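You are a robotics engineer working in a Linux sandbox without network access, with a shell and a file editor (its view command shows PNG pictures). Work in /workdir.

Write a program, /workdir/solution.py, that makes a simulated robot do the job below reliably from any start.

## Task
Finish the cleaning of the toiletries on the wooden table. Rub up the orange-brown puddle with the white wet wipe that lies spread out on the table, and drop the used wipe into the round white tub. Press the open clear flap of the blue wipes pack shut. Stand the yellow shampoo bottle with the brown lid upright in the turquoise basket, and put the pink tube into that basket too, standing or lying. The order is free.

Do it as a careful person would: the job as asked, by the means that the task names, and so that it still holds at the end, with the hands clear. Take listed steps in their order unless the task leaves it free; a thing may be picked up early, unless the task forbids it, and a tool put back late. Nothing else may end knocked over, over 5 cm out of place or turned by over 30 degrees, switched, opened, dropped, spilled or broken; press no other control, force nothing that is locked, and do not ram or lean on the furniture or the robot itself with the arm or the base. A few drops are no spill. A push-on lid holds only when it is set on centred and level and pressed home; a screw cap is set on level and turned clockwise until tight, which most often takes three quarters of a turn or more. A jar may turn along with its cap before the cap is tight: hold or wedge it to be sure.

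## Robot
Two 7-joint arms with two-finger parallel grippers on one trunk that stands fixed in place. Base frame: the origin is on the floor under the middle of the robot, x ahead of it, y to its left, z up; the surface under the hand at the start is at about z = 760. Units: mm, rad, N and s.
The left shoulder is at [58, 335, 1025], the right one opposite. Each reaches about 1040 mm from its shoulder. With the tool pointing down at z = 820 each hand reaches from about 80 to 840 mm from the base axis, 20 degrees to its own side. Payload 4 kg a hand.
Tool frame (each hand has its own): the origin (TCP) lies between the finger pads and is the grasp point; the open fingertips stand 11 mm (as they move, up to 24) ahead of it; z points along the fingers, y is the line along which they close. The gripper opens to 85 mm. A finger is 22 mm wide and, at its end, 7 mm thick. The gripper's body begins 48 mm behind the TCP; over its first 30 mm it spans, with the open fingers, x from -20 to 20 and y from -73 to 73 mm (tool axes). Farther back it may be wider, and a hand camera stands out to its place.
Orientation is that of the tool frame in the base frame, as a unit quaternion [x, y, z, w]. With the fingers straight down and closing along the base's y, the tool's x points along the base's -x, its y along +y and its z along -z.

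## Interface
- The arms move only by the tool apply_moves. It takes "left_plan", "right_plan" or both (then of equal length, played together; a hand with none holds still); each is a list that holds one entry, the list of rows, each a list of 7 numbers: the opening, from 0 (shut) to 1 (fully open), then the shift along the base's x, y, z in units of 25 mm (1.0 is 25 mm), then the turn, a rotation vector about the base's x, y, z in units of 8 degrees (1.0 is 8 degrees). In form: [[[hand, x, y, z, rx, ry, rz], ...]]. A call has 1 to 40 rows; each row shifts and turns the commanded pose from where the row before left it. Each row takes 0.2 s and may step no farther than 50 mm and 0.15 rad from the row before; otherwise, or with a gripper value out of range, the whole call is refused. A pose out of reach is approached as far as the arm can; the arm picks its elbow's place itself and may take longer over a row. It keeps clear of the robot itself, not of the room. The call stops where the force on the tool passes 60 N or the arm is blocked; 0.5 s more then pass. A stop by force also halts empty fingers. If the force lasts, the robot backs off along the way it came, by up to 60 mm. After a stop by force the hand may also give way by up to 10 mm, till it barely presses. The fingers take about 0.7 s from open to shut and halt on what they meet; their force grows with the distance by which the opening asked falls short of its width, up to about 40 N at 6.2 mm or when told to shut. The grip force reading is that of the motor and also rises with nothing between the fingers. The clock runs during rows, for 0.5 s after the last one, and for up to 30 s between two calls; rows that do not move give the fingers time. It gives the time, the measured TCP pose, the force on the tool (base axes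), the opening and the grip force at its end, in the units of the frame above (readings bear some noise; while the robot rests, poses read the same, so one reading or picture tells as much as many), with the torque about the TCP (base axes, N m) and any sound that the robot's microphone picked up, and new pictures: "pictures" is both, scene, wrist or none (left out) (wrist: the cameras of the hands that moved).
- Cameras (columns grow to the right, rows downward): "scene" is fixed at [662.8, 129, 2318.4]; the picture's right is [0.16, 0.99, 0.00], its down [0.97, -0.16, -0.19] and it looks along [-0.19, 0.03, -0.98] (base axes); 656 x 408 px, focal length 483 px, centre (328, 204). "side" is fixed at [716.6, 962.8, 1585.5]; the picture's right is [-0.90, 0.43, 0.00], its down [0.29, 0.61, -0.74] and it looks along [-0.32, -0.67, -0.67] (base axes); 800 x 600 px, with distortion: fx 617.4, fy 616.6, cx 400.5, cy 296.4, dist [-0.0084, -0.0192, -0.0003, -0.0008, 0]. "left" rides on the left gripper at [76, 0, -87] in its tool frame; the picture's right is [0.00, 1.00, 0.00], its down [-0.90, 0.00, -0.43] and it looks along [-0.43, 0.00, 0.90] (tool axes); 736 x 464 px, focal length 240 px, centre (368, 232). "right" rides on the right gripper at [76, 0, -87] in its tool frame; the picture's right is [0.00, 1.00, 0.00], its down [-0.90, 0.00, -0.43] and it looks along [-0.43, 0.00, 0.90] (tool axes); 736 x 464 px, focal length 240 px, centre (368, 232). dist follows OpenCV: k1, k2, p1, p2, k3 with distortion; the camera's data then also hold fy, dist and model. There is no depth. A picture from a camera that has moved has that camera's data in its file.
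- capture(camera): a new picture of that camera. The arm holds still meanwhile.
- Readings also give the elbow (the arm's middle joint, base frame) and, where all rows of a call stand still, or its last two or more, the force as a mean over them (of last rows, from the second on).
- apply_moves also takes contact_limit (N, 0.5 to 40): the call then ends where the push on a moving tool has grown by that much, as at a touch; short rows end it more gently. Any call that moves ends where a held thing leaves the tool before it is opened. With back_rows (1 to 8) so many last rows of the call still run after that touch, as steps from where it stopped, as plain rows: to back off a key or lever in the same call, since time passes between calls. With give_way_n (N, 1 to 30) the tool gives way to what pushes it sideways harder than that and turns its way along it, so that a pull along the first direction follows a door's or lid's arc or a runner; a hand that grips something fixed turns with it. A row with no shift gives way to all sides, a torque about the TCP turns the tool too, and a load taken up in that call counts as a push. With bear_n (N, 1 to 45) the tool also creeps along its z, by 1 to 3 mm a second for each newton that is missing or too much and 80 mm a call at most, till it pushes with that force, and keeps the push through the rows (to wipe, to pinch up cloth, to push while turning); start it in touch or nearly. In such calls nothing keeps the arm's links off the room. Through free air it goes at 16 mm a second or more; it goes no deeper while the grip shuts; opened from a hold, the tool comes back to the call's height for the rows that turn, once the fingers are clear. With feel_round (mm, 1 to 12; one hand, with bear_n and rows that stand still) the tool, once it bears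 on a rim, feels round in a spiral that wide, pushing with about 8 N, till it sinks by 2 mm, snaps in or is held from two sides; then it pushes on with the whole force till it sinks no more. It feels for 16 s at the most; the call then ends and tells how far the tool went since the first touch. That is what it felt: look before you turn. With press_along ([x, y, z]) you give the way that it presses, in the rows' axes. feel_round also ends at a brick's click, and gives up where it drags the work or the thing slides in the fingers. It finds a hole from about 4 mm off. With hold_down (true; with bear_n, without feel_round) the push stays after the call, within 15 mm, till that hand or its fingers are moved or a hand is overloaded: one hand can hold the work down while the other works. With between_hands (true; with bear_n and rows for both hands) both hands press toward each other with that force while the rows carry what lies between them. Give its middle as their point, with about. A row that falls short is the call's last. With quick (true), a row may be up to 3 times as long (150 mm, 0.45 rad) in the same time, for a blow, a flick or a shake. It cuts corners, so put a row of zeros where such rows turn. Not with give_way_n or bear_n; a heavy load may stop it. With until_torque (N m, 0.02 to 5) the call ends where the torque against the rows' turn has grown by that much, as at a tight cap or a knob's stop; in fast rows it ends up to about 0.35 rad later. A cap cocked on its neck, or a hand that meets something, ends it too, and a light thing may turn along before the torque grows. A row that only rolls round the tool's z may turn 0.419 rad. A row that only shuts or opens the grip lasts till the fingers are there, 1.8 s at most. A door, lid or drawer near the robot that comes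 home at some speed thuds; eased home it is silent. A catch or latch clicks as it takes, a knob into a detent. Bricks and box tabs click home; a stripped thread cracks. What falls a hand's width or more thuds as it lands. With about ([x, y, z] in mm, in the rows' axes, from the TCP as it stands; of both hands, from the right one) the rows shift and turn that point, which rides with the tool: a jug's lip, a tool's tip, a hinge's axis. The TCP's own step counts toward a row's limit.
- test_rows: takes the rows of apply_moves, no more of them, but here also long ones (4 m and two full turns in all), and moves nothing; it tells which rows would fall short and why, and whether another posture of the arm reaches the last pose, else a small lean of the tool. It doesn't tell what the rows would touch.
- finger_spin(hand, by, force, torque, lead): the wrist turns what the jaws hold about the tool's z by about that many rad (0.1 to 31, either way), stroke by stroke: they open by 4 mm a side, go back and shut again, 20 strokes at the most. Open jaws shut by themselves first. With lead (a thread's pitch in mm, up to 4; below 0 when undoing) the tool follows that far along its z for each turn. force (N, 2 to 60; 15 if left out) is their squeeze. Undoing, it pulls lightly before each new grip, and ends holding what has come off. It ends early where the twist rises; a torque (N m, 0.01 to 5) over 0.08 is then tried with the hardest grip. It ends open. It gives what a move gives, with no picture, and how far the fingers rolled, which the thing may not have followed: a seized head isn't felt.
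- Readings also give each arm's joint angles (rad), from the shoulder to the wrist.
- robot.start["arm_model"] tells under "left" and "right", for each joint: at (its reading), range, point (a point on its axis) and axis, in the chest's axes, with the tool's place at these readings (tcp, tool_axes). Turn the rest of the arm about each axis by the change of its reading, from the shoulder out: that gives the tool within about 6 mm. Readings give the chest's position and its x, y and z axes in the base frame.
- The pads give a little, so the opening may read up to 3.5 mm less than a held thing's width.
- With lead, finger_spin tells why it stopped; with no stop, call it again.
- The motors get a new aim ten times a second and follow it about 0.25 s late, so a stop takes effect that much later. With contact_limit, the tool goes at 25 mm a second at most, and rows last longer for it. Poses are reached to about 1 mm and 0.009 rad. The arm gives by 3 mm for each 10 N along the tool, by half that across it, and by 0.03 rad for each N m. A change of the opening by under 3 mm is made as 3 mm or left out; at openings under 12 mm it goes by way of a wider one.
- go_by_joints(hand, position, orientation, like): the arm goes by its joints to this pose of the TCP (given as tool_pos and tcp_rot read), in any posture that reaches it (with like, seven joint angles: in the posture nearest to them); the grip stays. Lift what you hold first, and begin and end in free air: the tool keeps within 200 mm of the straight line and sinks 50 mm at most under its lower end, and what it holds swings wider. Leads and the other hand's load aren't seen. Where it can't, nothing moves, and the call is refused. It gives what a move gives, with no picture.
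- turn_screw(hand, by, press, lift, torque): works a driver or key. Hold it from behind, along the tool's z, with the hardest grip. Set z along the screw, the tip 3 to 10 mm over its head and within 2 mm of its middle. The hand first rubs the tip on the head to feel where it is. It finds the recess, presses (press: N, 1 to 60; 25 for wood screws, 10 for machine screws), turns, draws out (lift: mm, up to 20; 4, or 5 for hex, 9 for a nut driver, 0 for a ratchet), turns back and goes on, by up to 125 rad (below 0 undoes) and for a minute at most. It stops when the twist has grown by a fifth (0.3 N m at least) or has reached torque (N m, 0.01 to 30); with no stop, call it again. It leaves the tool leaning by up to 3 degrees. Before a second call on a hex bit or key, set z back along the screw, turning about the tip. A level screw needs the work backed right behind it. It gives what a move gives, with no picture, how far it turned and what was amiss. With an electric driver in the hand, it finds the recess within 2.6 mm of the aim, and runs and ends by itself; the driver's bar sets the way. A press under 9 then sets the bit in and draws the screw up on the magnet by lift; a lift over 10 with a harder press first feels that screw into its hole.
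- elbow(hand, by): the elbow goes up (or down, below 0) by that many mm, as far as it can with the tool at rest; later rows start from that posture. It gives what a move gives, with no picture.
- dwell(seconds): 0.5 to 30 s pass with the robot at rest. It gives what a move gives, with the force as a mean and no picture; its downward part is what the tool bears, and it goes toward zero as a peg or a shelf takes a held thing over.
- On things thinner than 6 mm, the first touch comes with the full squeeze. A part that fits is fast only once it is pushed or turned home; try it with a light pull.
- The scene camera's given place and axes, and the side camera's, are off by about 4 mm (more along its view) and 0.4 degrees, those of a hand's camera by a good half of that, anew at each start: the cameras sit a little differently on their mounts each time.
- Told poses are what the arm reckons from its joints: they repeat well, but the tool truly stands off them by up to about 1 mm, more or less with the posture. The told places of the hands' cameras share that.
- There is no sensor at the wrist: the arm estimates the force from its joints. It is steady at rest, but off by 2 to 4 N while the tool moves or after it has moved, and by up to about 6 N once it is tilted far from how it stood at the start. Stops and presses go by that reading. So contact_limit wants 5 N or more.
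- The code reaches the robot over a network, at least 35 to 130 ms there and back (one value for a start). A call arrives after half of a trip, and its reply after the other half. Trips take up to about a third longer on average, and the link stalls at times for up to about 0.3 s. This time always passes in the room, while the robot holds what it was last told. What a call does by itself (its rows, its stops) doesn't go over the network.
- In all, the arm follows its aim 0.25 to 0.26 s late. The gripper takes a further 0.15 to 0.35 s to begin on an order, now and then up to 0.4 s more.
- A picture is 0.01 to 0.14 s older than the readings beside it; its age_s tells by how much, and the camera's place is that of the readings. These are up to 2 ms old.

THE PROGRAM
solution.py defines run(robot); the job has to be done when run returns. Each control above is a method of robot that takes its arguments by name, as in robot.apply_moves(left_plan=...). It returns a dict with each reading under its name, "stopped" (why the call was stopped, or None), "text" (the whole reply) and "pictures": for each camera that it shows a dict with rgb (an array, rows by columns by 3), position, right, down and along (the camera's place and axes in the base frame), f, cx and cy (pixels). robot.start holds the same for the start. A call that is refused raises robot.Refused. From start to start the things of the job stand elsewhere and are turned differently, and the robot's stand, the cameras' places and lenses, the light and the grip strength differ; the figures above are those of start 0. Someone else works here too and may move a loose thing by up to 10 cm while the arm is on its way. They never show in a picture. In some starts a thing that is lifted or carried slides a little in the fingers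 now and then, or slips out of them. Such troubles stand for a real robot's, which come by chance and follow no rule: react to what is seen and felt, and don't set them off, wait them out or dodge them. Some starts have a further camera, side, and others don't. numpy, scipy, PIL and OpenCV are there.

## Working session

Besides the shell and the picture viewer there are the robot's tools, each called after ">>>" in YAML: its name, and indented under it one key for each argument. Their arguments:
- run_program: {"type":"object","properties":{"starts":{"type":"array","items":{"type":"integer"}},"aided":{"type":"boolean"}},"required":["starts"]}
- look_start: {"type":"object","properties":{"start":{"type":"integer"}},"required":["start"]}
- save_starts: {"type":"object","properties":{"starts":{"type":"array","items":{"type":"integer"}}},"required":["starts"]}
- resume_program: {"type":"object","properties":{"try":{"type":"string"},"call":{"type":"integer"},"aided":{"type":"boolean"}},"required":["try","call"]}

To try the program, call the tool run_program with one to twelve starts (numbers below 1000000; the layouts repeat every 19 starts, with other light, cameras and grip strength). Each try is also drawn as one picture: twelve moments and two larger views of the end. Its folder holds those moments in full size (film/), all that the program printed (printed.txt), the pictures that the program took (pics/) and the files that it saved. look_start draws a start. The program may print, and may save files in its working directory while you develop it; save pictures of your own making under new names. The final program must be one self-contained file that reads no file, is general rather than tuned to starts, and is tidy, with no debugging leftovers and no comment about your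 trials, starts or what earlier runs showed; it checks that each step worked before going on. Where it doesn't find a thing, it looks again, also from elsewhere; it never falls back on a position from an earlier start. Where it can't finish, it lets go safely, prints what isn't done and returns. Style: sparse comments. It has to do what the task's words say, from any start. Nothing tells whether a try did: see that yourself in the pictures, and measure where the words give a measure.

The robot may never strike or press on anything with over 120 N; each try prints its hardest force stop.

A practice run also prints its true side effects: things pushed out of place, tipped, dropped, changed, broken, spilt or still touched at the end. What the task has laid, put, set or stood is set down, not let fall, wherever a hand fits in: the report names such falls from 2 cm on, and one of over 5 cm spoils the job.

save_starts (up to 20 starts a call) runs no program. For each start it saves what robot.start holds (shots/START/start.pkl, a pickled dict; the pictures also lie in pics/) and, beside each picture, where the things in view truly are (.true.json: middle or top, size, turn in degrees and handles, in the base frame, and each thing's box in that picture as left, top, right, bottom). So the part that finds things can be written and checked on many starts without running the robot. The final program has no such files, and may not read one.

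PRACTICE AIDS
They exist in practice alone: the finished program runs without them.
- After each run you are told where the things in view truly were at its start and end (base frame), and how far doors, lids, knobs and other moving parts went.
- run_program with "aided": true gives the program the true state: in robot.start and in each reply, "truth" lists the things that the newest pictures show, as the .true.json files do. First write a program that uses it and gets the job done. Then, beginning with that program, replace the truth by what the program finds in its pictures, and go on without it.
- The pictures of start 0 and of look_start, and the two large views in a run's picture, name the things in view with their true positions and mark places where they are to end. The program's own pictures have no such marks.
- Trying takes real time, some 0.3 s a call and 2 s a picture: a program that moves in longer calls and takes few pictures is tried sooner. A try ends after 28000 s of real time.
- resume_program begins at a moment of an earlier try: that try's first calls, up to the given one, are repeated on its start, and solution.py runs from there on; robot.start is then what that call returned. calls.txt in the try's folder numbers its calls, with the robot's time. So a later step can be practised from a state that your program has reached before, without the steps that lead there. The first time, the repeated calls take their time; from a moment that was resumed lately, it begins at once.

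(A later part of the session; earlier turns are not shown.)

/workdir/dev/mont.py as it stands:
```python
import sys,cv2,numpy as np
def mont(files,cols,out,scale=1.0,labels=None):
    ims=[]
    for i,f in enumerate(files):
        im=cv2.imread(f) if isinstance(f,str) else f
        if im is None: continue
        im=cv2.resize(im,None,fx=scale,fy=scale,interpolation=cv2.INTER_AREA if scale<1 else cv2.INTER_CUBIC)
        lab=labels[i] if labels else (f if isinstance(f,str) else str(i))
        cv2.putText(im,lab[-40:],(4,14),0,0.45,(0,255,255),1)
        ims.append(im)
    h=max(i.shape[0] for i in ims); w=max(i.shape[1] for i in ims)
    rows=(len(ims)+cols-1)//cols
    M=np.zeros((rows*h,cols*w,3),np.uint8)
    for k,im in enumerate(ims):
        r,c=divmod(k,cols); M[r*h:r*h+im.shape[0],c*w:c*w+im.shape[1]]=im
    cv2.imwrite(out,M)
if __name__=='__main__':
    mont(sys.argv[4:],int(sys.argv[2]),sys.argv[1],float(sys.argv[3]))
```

View /workdir/dev/m1.png

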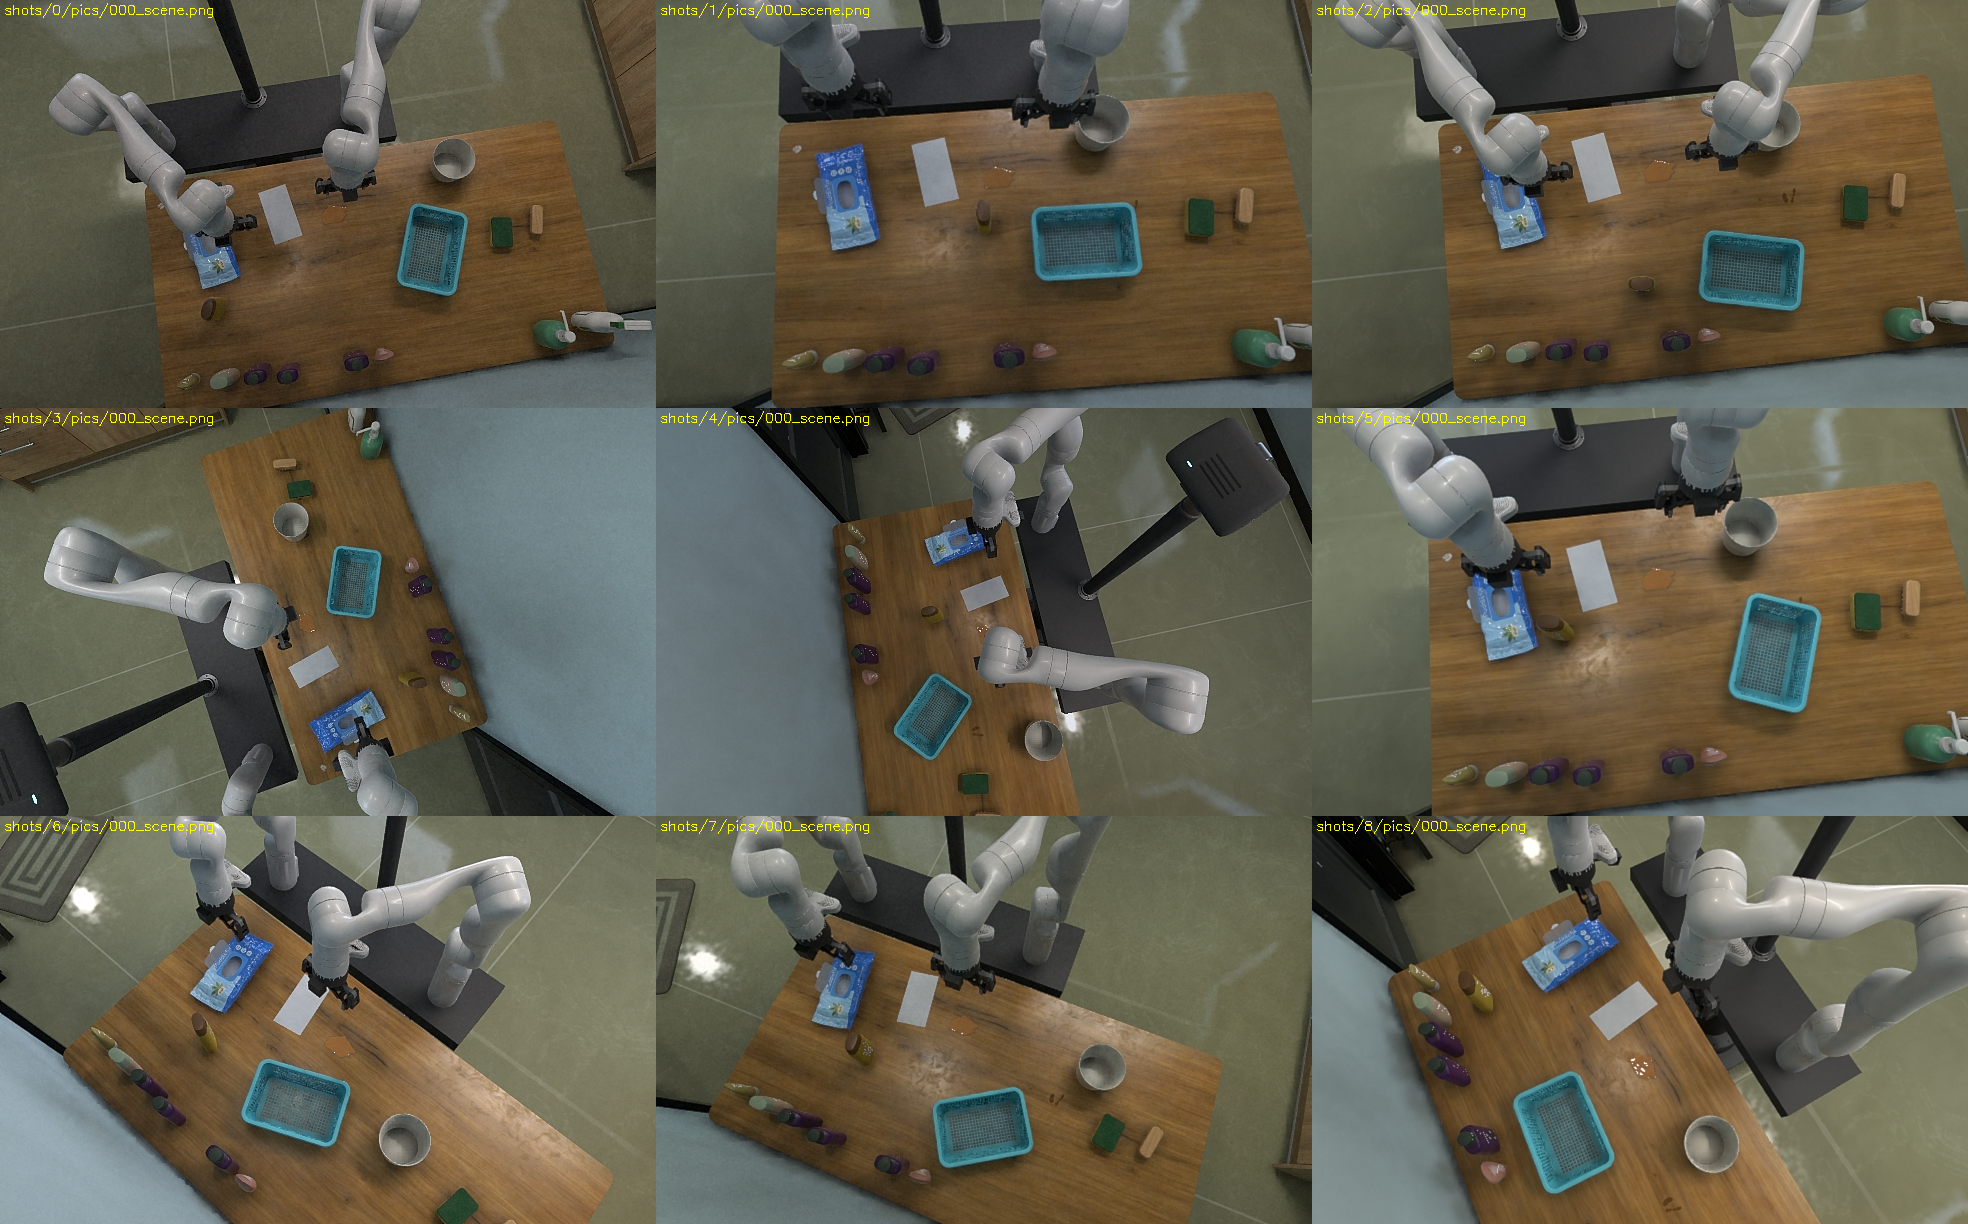

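View /workdir/dev/m2.png

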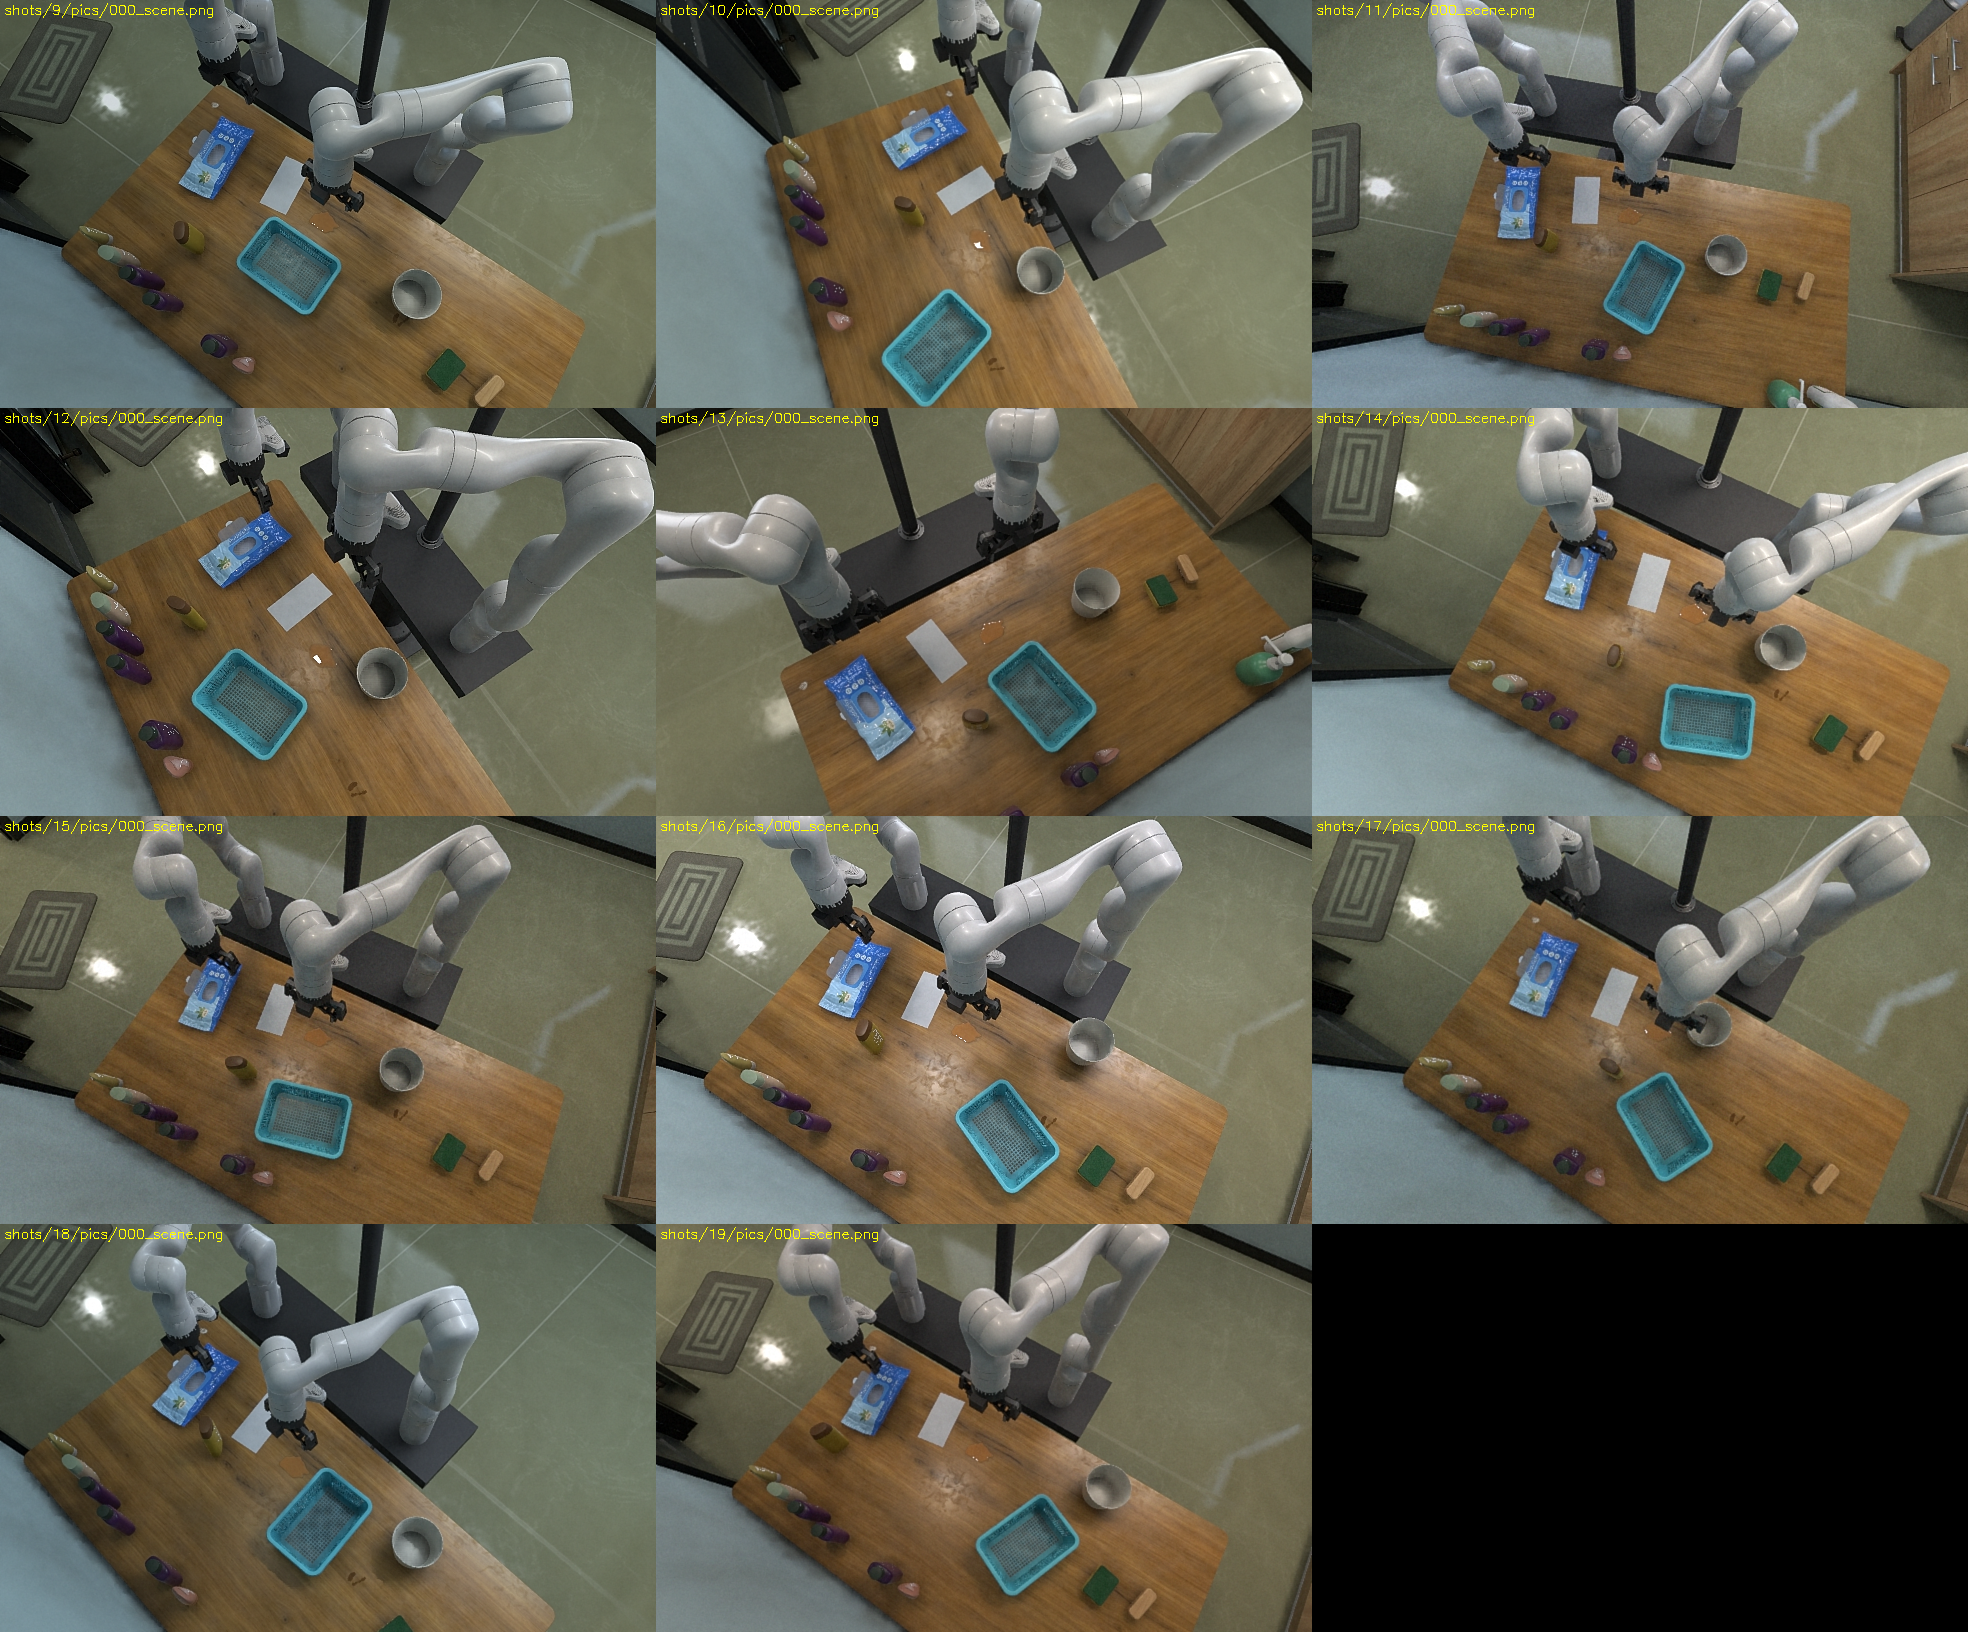

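```bash
cd /workdir; cat > dev/base.py <<'E'
import numpy as np, cv2, pickle, time
from scipy.spatial.transform import Rotation as Rot

def frame(az, tilt=0.0):
    a, t = np.radians(az), np.radians(tilt)
    z = np.array([np.sin(t)*np.cos(a), np.sin(t)*np.sin(a), -np.cos(t)])
    x = np.array([np.cos(t)*np.cos(a), np.cos(t)*np.sin(a), np.sin(t)])
    return np.column_stack([x, np.cross(z, x), z])

class Bot:
    def __init__(s, robot):
        s.r = robot; s.last = dict(robot.start); s.grip = {h: min(1.0, s.last[h+'_opening']/85) for h in ('left','right')}
        s.pics=[]
    def note(s, rep):
        s.last.update(rep)
        return rep
    def pos(s, h): return np.array(s.last[h+'_tool_pos'], float)
    def rot(s, h): return Rot.from_quat(s.last[h+'_tcp_rot']).as_matrix()
    def rows(s, h, p, R=None, step=40, turn=0.13, n=None):
        d = np.asarray(p, float) - s.pos(h)
        w = np.zeros(3) if R is None else Rot.from_matrix(R @ s.rot(h).T).as_rotvec()
        n = n or max(1, int(np.ceil(max(np.linalg.norm(d)/step, np.linalg.norm(w)/turn))))
        return [[s.grip[h], *(d/n/25), *(np.degrees(w)/n/8)] for _ in range(n)]
    def play(s, h, rows, **kw):
        for i in range(0, len(rows), 40):
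            rep = s.note(s.r.apply_moves(**{h+'_plan': [[[float(v) for v in r] for r in rows[i:i+40]]]}, **kw))
            if rep['stopped']: print('  stopped:', rep['stopped']); break
        return rep
    def move(s, h, p, R=None, step=40, turn=0.13, n=None, **kw):
        rep = s.play(h, s.rows(h, p, R, step, turn, n), **kw)
        s.show(h, 'move %s' % np.round(p))
        return rep
    def show(s, h, tag=''):
        l = s.last
        print(tag, 't', l['t'], h, l[h+'_tool_pos'], 'F', l[h+'_force'], 'T', l[h+'_torque'], 'open', l[h+'_opening'], l[h+'_grasp_force'], 'q', l[h+'_joint angles'], {k: l[k] for k in l if 'sound' in k})
    def hand(s, h, mm, n=1, **kw):
        s.grip[h] = mm/85
        rep = s.play(h, [[s.grip[h],0,0,0,0,0,0]]*n, **kw); s.show(h, 'hand %s' % mm)
        return rep
    def joints(s, h, p, R, like=None):
        kw = {} if like is None else {'like': [float(v) for v in like]}
        rep = s.note(s.r.go_by_joints(hand=h, position=[float(v) for v in p], orientation=Rot.from_matrix(R).as_quat().tolist(), **kw))
        s.show(h, 'joints %s' % np.round(p))
        return rep
    def shot(s, cam):
        rep = s.r.capture(camera=cam); s.note(rep)
        s.pics.append((cam, rep['pictures'][cam], rep.get('truth')))
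        return rep['pictures'][cam]
    def truth(s):
        t = s.last.get('truth'); t = t['things'] if isinstance(t, dict) else t
        return {x['name']: x for x in t}
E
cat > dev/e1.py <<'E'
def run(robot):
    b = Bot(robot)
    print(robot.start.keys()); print(type(robot.start['truth']), [t['name'] for t in robot.start['truth']])
    T = b.truth()
    rep = b.move('left', [450, 200, 1050])
    print(rep.keys()); print(rep['text'])
    rep = b.joints('left', [420, 180, 950], frame(0, 25)); print(rep['text'])
    b.shot('left')
    b.move('left', [400, 180, 850], frame(0, 25)); b.shot('left')
    b.move('left', [450, 272, 950], frame(0, 45))
    b.move('left', [740, 272, 920], frame(0, 50)); b.shot('left')
    b.move('left', [760, 272, 860], frame(0, 75)); b.shot('left');  b.shot('side')
    b.move('left', [740, 272, 960], frame(0, 50))
    b.move('left', [800, 380, 930], frame(-40, 60)); b.shot('left'); b.shot('side')
    b.move('left', [600, 400, 1000], frame(0, 25)); b.shot('left')
    b.joints('right', [430, -230, 1000], frame(0, 25)); b.shot('right')
    b.move('right', [400, -230, 900], frame(0, 25)); b.shot('right')
    b.move('right', [540, -200, 900], frame(0, 70)); b.shot('right')
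    b.move('right', [520, -200, 1000], frame(0, 40))
    b.move('right', [560, -330, 900], frame(60, 70)); b.shot('right')
    print(robot.test_rows(right_plan=[[[1,20,0,0,0,0,0]]]))
    pickle.dump(b.pics, open('pics.pkl','wb'))
E
cat dev/base.py dev/e1.py > solution.py
```

```text
(no output)
```

>>> run_program:
  starts: [0]
  aided: true

```text
start 0: the program ran to its end; ended at 42 s after 27 calls; force stops 0; side effects: none; picture: runs/002_start0/film.png
truly, at the start (base frame, mm): wet wipe middle [371.0, 25.0, 761.0], its own corners [[451.0, 91.0, 760.0], [273.0, 61.0, 760.0], [280.0, 24.0, 761.0], [457.0, 54.0, 761.0]], 66% lying open; waste tub middle [305.0, 598.0, 813.0], turned 102.0 degrees; wipes pack flap middle [434.0, -246.0, 823.0], turned to 120.0 degrees (shut 0.0, open 176.0); shampoo bottle middle [636.0, -201.0, 833.0], turned -23.0 degrees; basket top [569.0, 480.0, 764.0], turned -22.0 degrees; face wash tube middle [854.0, 272.0, 833.0], turned -82.0 degrees; plastic basket middle [569.0, 480.0, 800.0], turned -22.0 degrees; shampoo bottle lid middle [636.0, -201.0, 915.0], turned to -0.0 degrees (shut 0.0, open 150.0); wipes pack middle [427.0, -204.0, 778.0], turned -170.0 degrees; bottle cap middle [840.0, -97.0, 932.0], turned -90.0 degrees; bottle cap middle [854.0, -9.0, 920.0], turned -88.0 degrees
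truly, at the end (base frame, mm): wet wipe middle [371.0, 25.0, 761.0], its own corners [[451.0, 91.0, 760.0], [273.0, 61.0, 760.0], [280.0, 24.0, 761.0], [457.0, 54.0, 761.0]], 66% lying open; waste tub middle [305.0, 598.0, 813.0], turned 102.0 degrees; wipes pack flap middle [434.0, -246.0, 823.0], turned to 120.0 degrees (shut 0.0, open 176.0); shampoo bottle middle [636.0, -201.0, 833.0], turned -23.0 degrees; basket top [569.0, 480.0, 764.0], turned -22.0 degrees; face wash tube middle [854.0, 272.0, 833.0], turned -82.0 degrees; plastic basket middle [569.0, 480.0, 800.0], turned -22.0 degrees; shampoo bottle lid middle [636.0, -201.0, 915.0], turned to -0.0 degrees (shut 0.0, open 150.0); wipes pack middle [427.0, -204.0, 778.0], turned -170.0 degrees; sun lotion tube middle [833.0, -304.0, 833.0], turned -98.0 degrees; body wash bottle lid middle [838.0, -198.0, 889.0], turned to -0.0 degrees (shut 0.0, open 150.0); tube cap middle [833.0, -304.0, 771.0], turned -98.0 degrees; body wash bottle middle [838.0, -198.0, 821.0], turned -89.0 degrees; bottle cap middle [852.0, 188.0, 924.0], turned -87.0 degrees; bottle cap middle [840.0, -97.0, 932.0], turned -90.0 degrees; tube cap middle [854.0, 272.0, 771.0], turned -82.0 degrees
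truly, parts that move: wipes pack flap turns from 0 (shut) to 176 (open) degrees: 120 at the start, 120 to 120 on the way, 120 at the end; shampoo bottle lid turns from 0 (shut) to 150 (open) degrees: -0 at the start, -0 to -0 on the way, -0 at the end; soap pump slides from 0 (shut) to 13 (open) mm: -0 at the start, -0 to -0 on the way, -0 at the end; body wash bottle lid turns from 0 (shut) to 150 (open) degrees: -0 at the start, -0 to -0 on the way, -0 at the end
1.0]], 'top_z': 762.0, 'own_corners': [[451.0, 91.0, 760.0], [273.0, 61.0, 760.0], [280.0, 24.0, 761.0], [457.0, 54.0, 761.0]], 'lies_open': 0.66}, {'name': 'waste tub', 'centre': [305.0, 598.0, 813.0], 'size': [132.0, 129.0, 105.0], 'yaw': 102.0, 'tilt': 0, 'foot_top_z': [760.0, 865.0]}, {'name': 'wipes pack flap', 'centre': [434.0, -246.0, 823.0], 'handles': [[437.0, -264.0, 853.0]], 'moves': 'turns', 'axis': [0.99, 0.17, 0.0], 'pivot': [432.0, -232.0, 797.0], 'now': 120.0, 'shut_open': [0.0, 176.0]}, {'name': 'shampoo bottle', 'centre': [636.0, -201.0, 833.0], 'size': [69.0, 36.0, 147.0], 'yaw': -23.0, 'tilt': 0, 'foot_top_z': [760.0, 907.0]}, {'name': 'basket', 'top': [569.0, 480.0, 764.0], 'size': [207.0, 129.0], 'yaw': -22.0}, {'name': 'face wash tube', 'centre': [854.0, 272.0, 833.0], 'size': [58.0, 34.0, 125.0], 'yaw': -82.0, 'tilt': 180, 'foot_top_z': [770.0, 895.0]}, {'name': 'plastic basket', 'centre': [569.0, 480.0, 800.0], 'size': [262.0, 184.0, 80.0], 'yaw': -22.0, 'tilt': 0, 'foot_top_z': [760.0, 840.0]}, {'name': 'shampoo bottle lid', 'centre': [636.0, -201.0, 915.0], 'handles': [[629.0, -218.0, 906.0]], 'moves': 'turns', 'axis': [-0.92, 0.39, 0.0], 'pivot': [642.0, -186.0, 900.0], 'now': -0.0, 'shut_open': [0.0, 150.0]}, {'name': 'wipes pack', 'centre': [427.0, -204.0, 778.0], 'size': [273.0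, 128.0, 36.0], 'yaw': -170.0, 'tilt': 0, 'foot_top_z': [760.0, 796.0]}, {'name': 'sun lotion tube', 'centre': [833.0, -304.0, 833.0], 'size': [42.0, 35.0, 125.0], 'yaw': -98.0, 'tilt': 180, 'foot_top_z': [771.0, 896.0]}, {'name': 'body wash bottle lid', 'centre': [838.0, -198.0, 889.0], 'handles': [[820.0, -198.0, 888.0]], 'moves': 'turns', 'axis': [-0.02, 1.0, 0.0], 'pivot': [856.0, -198.0, 877.0], 'now': -0.0, 'shut_open': [0.0, 150.0]}, {'name': 'tube cap', 'centre': [833.0, -304.0, 771.0], 'size': [36.0, 36.0, 22.0], 'yaw': -98.0, 'tilt': 180, 'foot_top_z': [760.0, 782.0]}, {'name': 'body wash bottle', 'centre': [838.0, -198.0, 821.0], 'size': [75.0, 40.0, 123.0], 'yaw': -89.0, 'tilt': 0, 'foot_top_z': [760.0, 883.0]}, {'name': 'bottle cap', 'centre': [852.0, 188.0, 924.0], 'size': [32.0, 32.0, 30.0], 'yaw': -87.0, 'tilt': 0, 'foot_top_z': [908.0, 939.0]}, {'name': 'bottle cap', 'centre': [840.0, -97.0, 932.0], 'size': [32.0, 32.0, 30.0], 'yaw': -90.0, 'tilt': 0, 'foot_top_z': [916.0, 947.0]}, {'name': 'tube cap', 'centre': [854.0, 272.0, 771.0], 'size': [35.0, 35.0, 22.0], 'yaw': -82.0, 'tilt': 180, 'foot_top_z': [760.0, 782.0]}], 'pictures': {}}
```

```bash
cd /workdir; ls runs/002_start0 runs/002_start0/pics; cut -c1-420 runs/002_start0/printed.txt; cat runs/002_start0/calls.txt | head -30 | cut -c1-200
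```

```text
runs/002_start0:
calls.txt
film
film.png
pics
pics.pkl
printed.txt
solution.py

runs/002_start0/pics:
000_left.json
000_left.png
000_right.json
000_right.png
000_scene.json
000_scene.png
000_side.json
000_side.png
004_left.json
004_left.png
006_left.json
006_left.png
010_left.json
010_left.png
012_left.json
012_left.png
013_side.json
013_side.png
017_left.json
017_left.png
018_side.json
018_side.png
020_left.json
020_left.png
023_right.json
023_right.png
025_right.json
025_right.png
027_right.json
027_right.png
032_right.json
032_right.png
dict_keys(['stopped', 'text', 't', 'left_tool_pos', 'left_tcp_rot', 'left_force', 'left_torque', 'left_opening', 'left_grasp_force', 'left_joint angles', 'left_elbow', 'right_tool_pos', 'right_tcp_rot', 'right_force', 'right_torque', 'right_opening', 'right_grasp_force', 'right_joint angles', 'right_elbow', 'chest position', 'chest axes', 'truth', 'pictures', 'arm_model'])
<class 'list'> ['wet wipe', 'waste tub', 'wipes pack flap', 'shampoo bottle', 'basket', 'face wash tube', 'plastic basket', 'shampoo bottle lid', 'wipes pack', 'bottle cap', 'bottle cap']
move [ 450  200 1050] t 1.4 left [449.7, 200.1, 1049.6] F [-0.9, 0.2, 0.6] T [0.0, -0.08, -0.05] open 85.1 0.1 q [-0.215, 0.339, -0.742, 1.532, 0.23, 1.363, 2.595] {}
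dict_keys(['stopped', 'text', 't', 'left_tool_pos', 'left_tcp_rot', 'left_force', 'left_torque', 'left_opening', 'left_grasp_force', 'left_joint angles', 'left_elbow', 'right_tool_pos', 'right_tcp_rot', 'right_force', 'right_torque', 'right_opening', 'right_grasp_force', 'right_joint angles', 'right_elbow', "left joints allow a turn about the tool's z of", 'chest position', 'chest axes', 'truth', 'pictures'])
t: 1.4
left_tool_pos: [449.7, 200.1, 1049.6]
left_tcp_rot: [0.001, 1.0, 0.0, -0.001]
left_force: [-0.9, 0.2, 0.6]
left_torque: [0.0, -0.08, -0.05]
left_opening: 85.1
left_grasp_force: 0.1
left_joint angles: [-0.215, 0.339, -0.742, 1.532, 0.23, 1.363, 2.595]
left_elbow: [191.1, 366.1, 1423.1]
right_tool_pos: [453.7, -76.1, 1112.2]
right_tcp_rot: [0.001, 1.0, 0.0, 0.001]
right_force: [0.0, 1.7, 0.1]
right_torque: [-0.26, 0.14, -0.06]
right_opening: 85.1
right_grasp_force: 0.1
right_joint angles: [0.358, 0.398, -0.351, 1.169, 0.134, 1.593, 2.461]
right_elbow: [212.9, -278.9, 1412.9]
left joints allow a turn about the tool's z of: [1.222, -5.934]
chest position: [-0.2, -0.0, 1024.6]
chest axes: [[1.0, 0.0, 0.0], [0.0, 1.0, 0.0], [0.0, 0.0, 1.0]]
joints [420 180 950] t 8.4 left [419.9, 179.7, 949.7] F [0.3, -1.9, 2.1] T [0.22, 0.23, 0.16] open 85.1 0.1 q [-1.457, -0.567, -1.494, 2.185, -0.843, 0.693, 0.428] {}
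t: 8.4
left_tool_pos: [419.9, 179.7, 949.7]
left_tcp_rot: [0.977, 0.001, 0.215, 0.0]
left_force: [0.3, -1.9, 2.1]
left_torque: [0.22, 0.23, 0.16]
left_opening: 85.1
left_grasp_force: 0.1
left_joint angles: [-1.457, -0.567, -1.494, 2.185, -0.843, 0.693, 0.428]
left_elbow: [22.2, 100.9, 1375.9]
right_tool_pos: [453.7, -76.0, 1112.2]
right_tcp_rot: [0.001, 1.0, 0.0, 0.001]
right_force: [1.1, 1.7, 1.2]
right_torque: [-0.43, 0.27, 0.06]
right_opening: 85.1
right_grasp_force: 0.1
right_joint angles: [0.358, 0.4, -0.351, 1.169, 0.134, 1.593, 2.461]
right_elbow: [212.9, -278.9, 1412.9]
chest position: [-0.2, -0.0, 1024.6]
chest axes: [[1.0, 0.0, 0.0], [0.0, 1.0, 0.0], [0.0, 0.0, 1.0]]
move [400 180 850] t 10.1 left [400.1, 180.7, 850.6] F [0.0, -1.6, 2.0] T [0.18, 0.1, 0.05] open 85.1 0.0 q [-1.803, -0.529, -2.075, 2.402, -1.454, 0.278, 0.955] {}
move [450 272 950] t 11.9 left [451.9, 270.7, 951.1] F [0.0, -3.1, 1.8] T [0.16, 0.26, 0.3] open 85.1 0.1 q [-1.655, -0.421, -1.532, 2.527, -2.047, 0.44, 1.873] {}
move [740 272 920] t 14.2 left [738.6, 273.3, 917.7] F [-0.1, -1.7, 1.7] T [-0.07, 0.12, 0.12] open 85.1 0.2 q [-2.41, -0.899, -2.075, 1.82, -2.058, 0.593, 1.559] {}
move [760 272 860] t 16.1 left [759.3, 272.0, 861.5] F [-0.3, -3.2, 3.0] T [-0.13, 0.51, 0.34] open 85.1 0.0 q [-2.265, -1.623, -1.768, 1.955, -3.058, 1.079, 1.614] {}
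move [740 272 960] t 18.4 left [740.4, 272.6, 959.3] F [-0.8, -1.4, 1.0] T [0.2, 0.05, 0.17] open 85.1 0.1 q [-2.286, -1.117, -1.616, 1.766, -1.925, 0.962, 1.18] {}
move [800 380 930] t 20.4 left [799.3, 380.0, 930.0] F [1.3, -1.3, 3.1] T [0.43, 0.22, 0.21] open 85.1 0.0 q [-3.035, -1.272, -1.838, 1.307, -2.215, 1.707, 1.848] {}
move [ 600  400 1000] t 22.9 left [600.3, 399.0, 1000.8] F [0.8, -0.7, 0.8] T [0.01, 0.09, 0.23] open 85.1 0.0 q [-2.534, -1.073, -1.258, 1.696, -1.44, 1.616, 1.168] {}
joints [ 430 -230 1000] t 29.7 right [430.3, -230.1, 999.8] F [2.4, 2.9, 2.3] T [-0.58, 0.54, -0.27] open 85.1 0.0 q [-1.426, -0.461, -1.316, 2.115, -0.672, 0.787, 0.436] {}
move [ 400 -230  900] t 31.1 right [400.2, -230.1, 900.5] F [1.5, 3.8, 2.2] T [-0.6, 0.32, -0.44] open 85.1 0.0 q [-1.686, -0.387, -1.772, 2.389, -0.962, 0.367, 0.672] {}
move [ 540 -200  900] t 34.2 right [453.5, -218.4, 900.4] F [0.1, 1.9, 1.7] T [-0.37, 0.33, -0.17] open 85.1 0.0 q [-2.248, -0.321, -2.573, 2.527, -0.29, -0.361, -0.105] {}
move [ 520 -200 1000] t 35.8 right [520.5, -200.1, 1000.9] F [1.3, 2.7, 2.6] T [-0.55, 0.42, -0.47] open 85.1 0.0 q [-1.747, -0.298, -1.918, 2.128, -0.424, 0.243, 0.096] {}
move [ 560 -330  900] t 41.7 right [554.6, -312.4, 913.0] F [1.7, 3.2, 1.0] T [-0.53, 0.29, 0.04] open 85.1 0.0 q [-3.063, -1.084, -2.021, 2.044, -1.742, 2.053, 2.69] {}
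{'stopped': None, 'text': 'right hand would fall short: row 1 (row 1: joint 1 at its end (1 is at the shoulder); short by 221.0 mm and 0.0 rad; no clear posture reaches the last pose from here)', 'right hand would fall short': 'row 1 (row 1: joint 1 at its end (1 is at the shoulder); short by 221.0 mm and 0.0 rad; no clear posture reaches the last pose from here)', 'truth': [{'name': 'wet wipe', 'centre': [371.0, 25.
1 1.4 s apply_moves
2 8.4 s go_by_joints
3 8.6 s capture
4 10.1 s apply_moves
5 10.2 s capture
6 11.9 s apply_moves
7 14.2 s apply_moves
8 14.3 s capture
9 16.1 s apply_moves
10 16.3 s capture
11 16.4 s capture
12 18.4 s apply_moves
13 20.4 s apply_moves
14 20.5 s capture
15 20.6 s capture
16 22.9 s apply_moves
17 23.0 s capture
18 29.7 s go_by_joints
19 29.8 s capture
20 31.1 s apply_moves
21 31.2 s capture
22 34.2 s apply_moves
23 34.3 s capture
24 35.8 s apply_moves
25 41.7 s apply_moves
26 41.9 s capture
27 42.0 s test_rows
```

```bash
cd /workdir/runs/002_start0/pics; python3 ../../../dev/mont.py /workdir/dev/m1.png 2 1.3 004_left.png 006_left.png 010_left.png 012_left.png 017_left.png 020_left.png;  python3 ../../../dev/mont.py /workdir/dev/m2.png 2 1.3 023_right.png 025_right.png 027_right.png 032_right.png
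```

```text
(no output)
```

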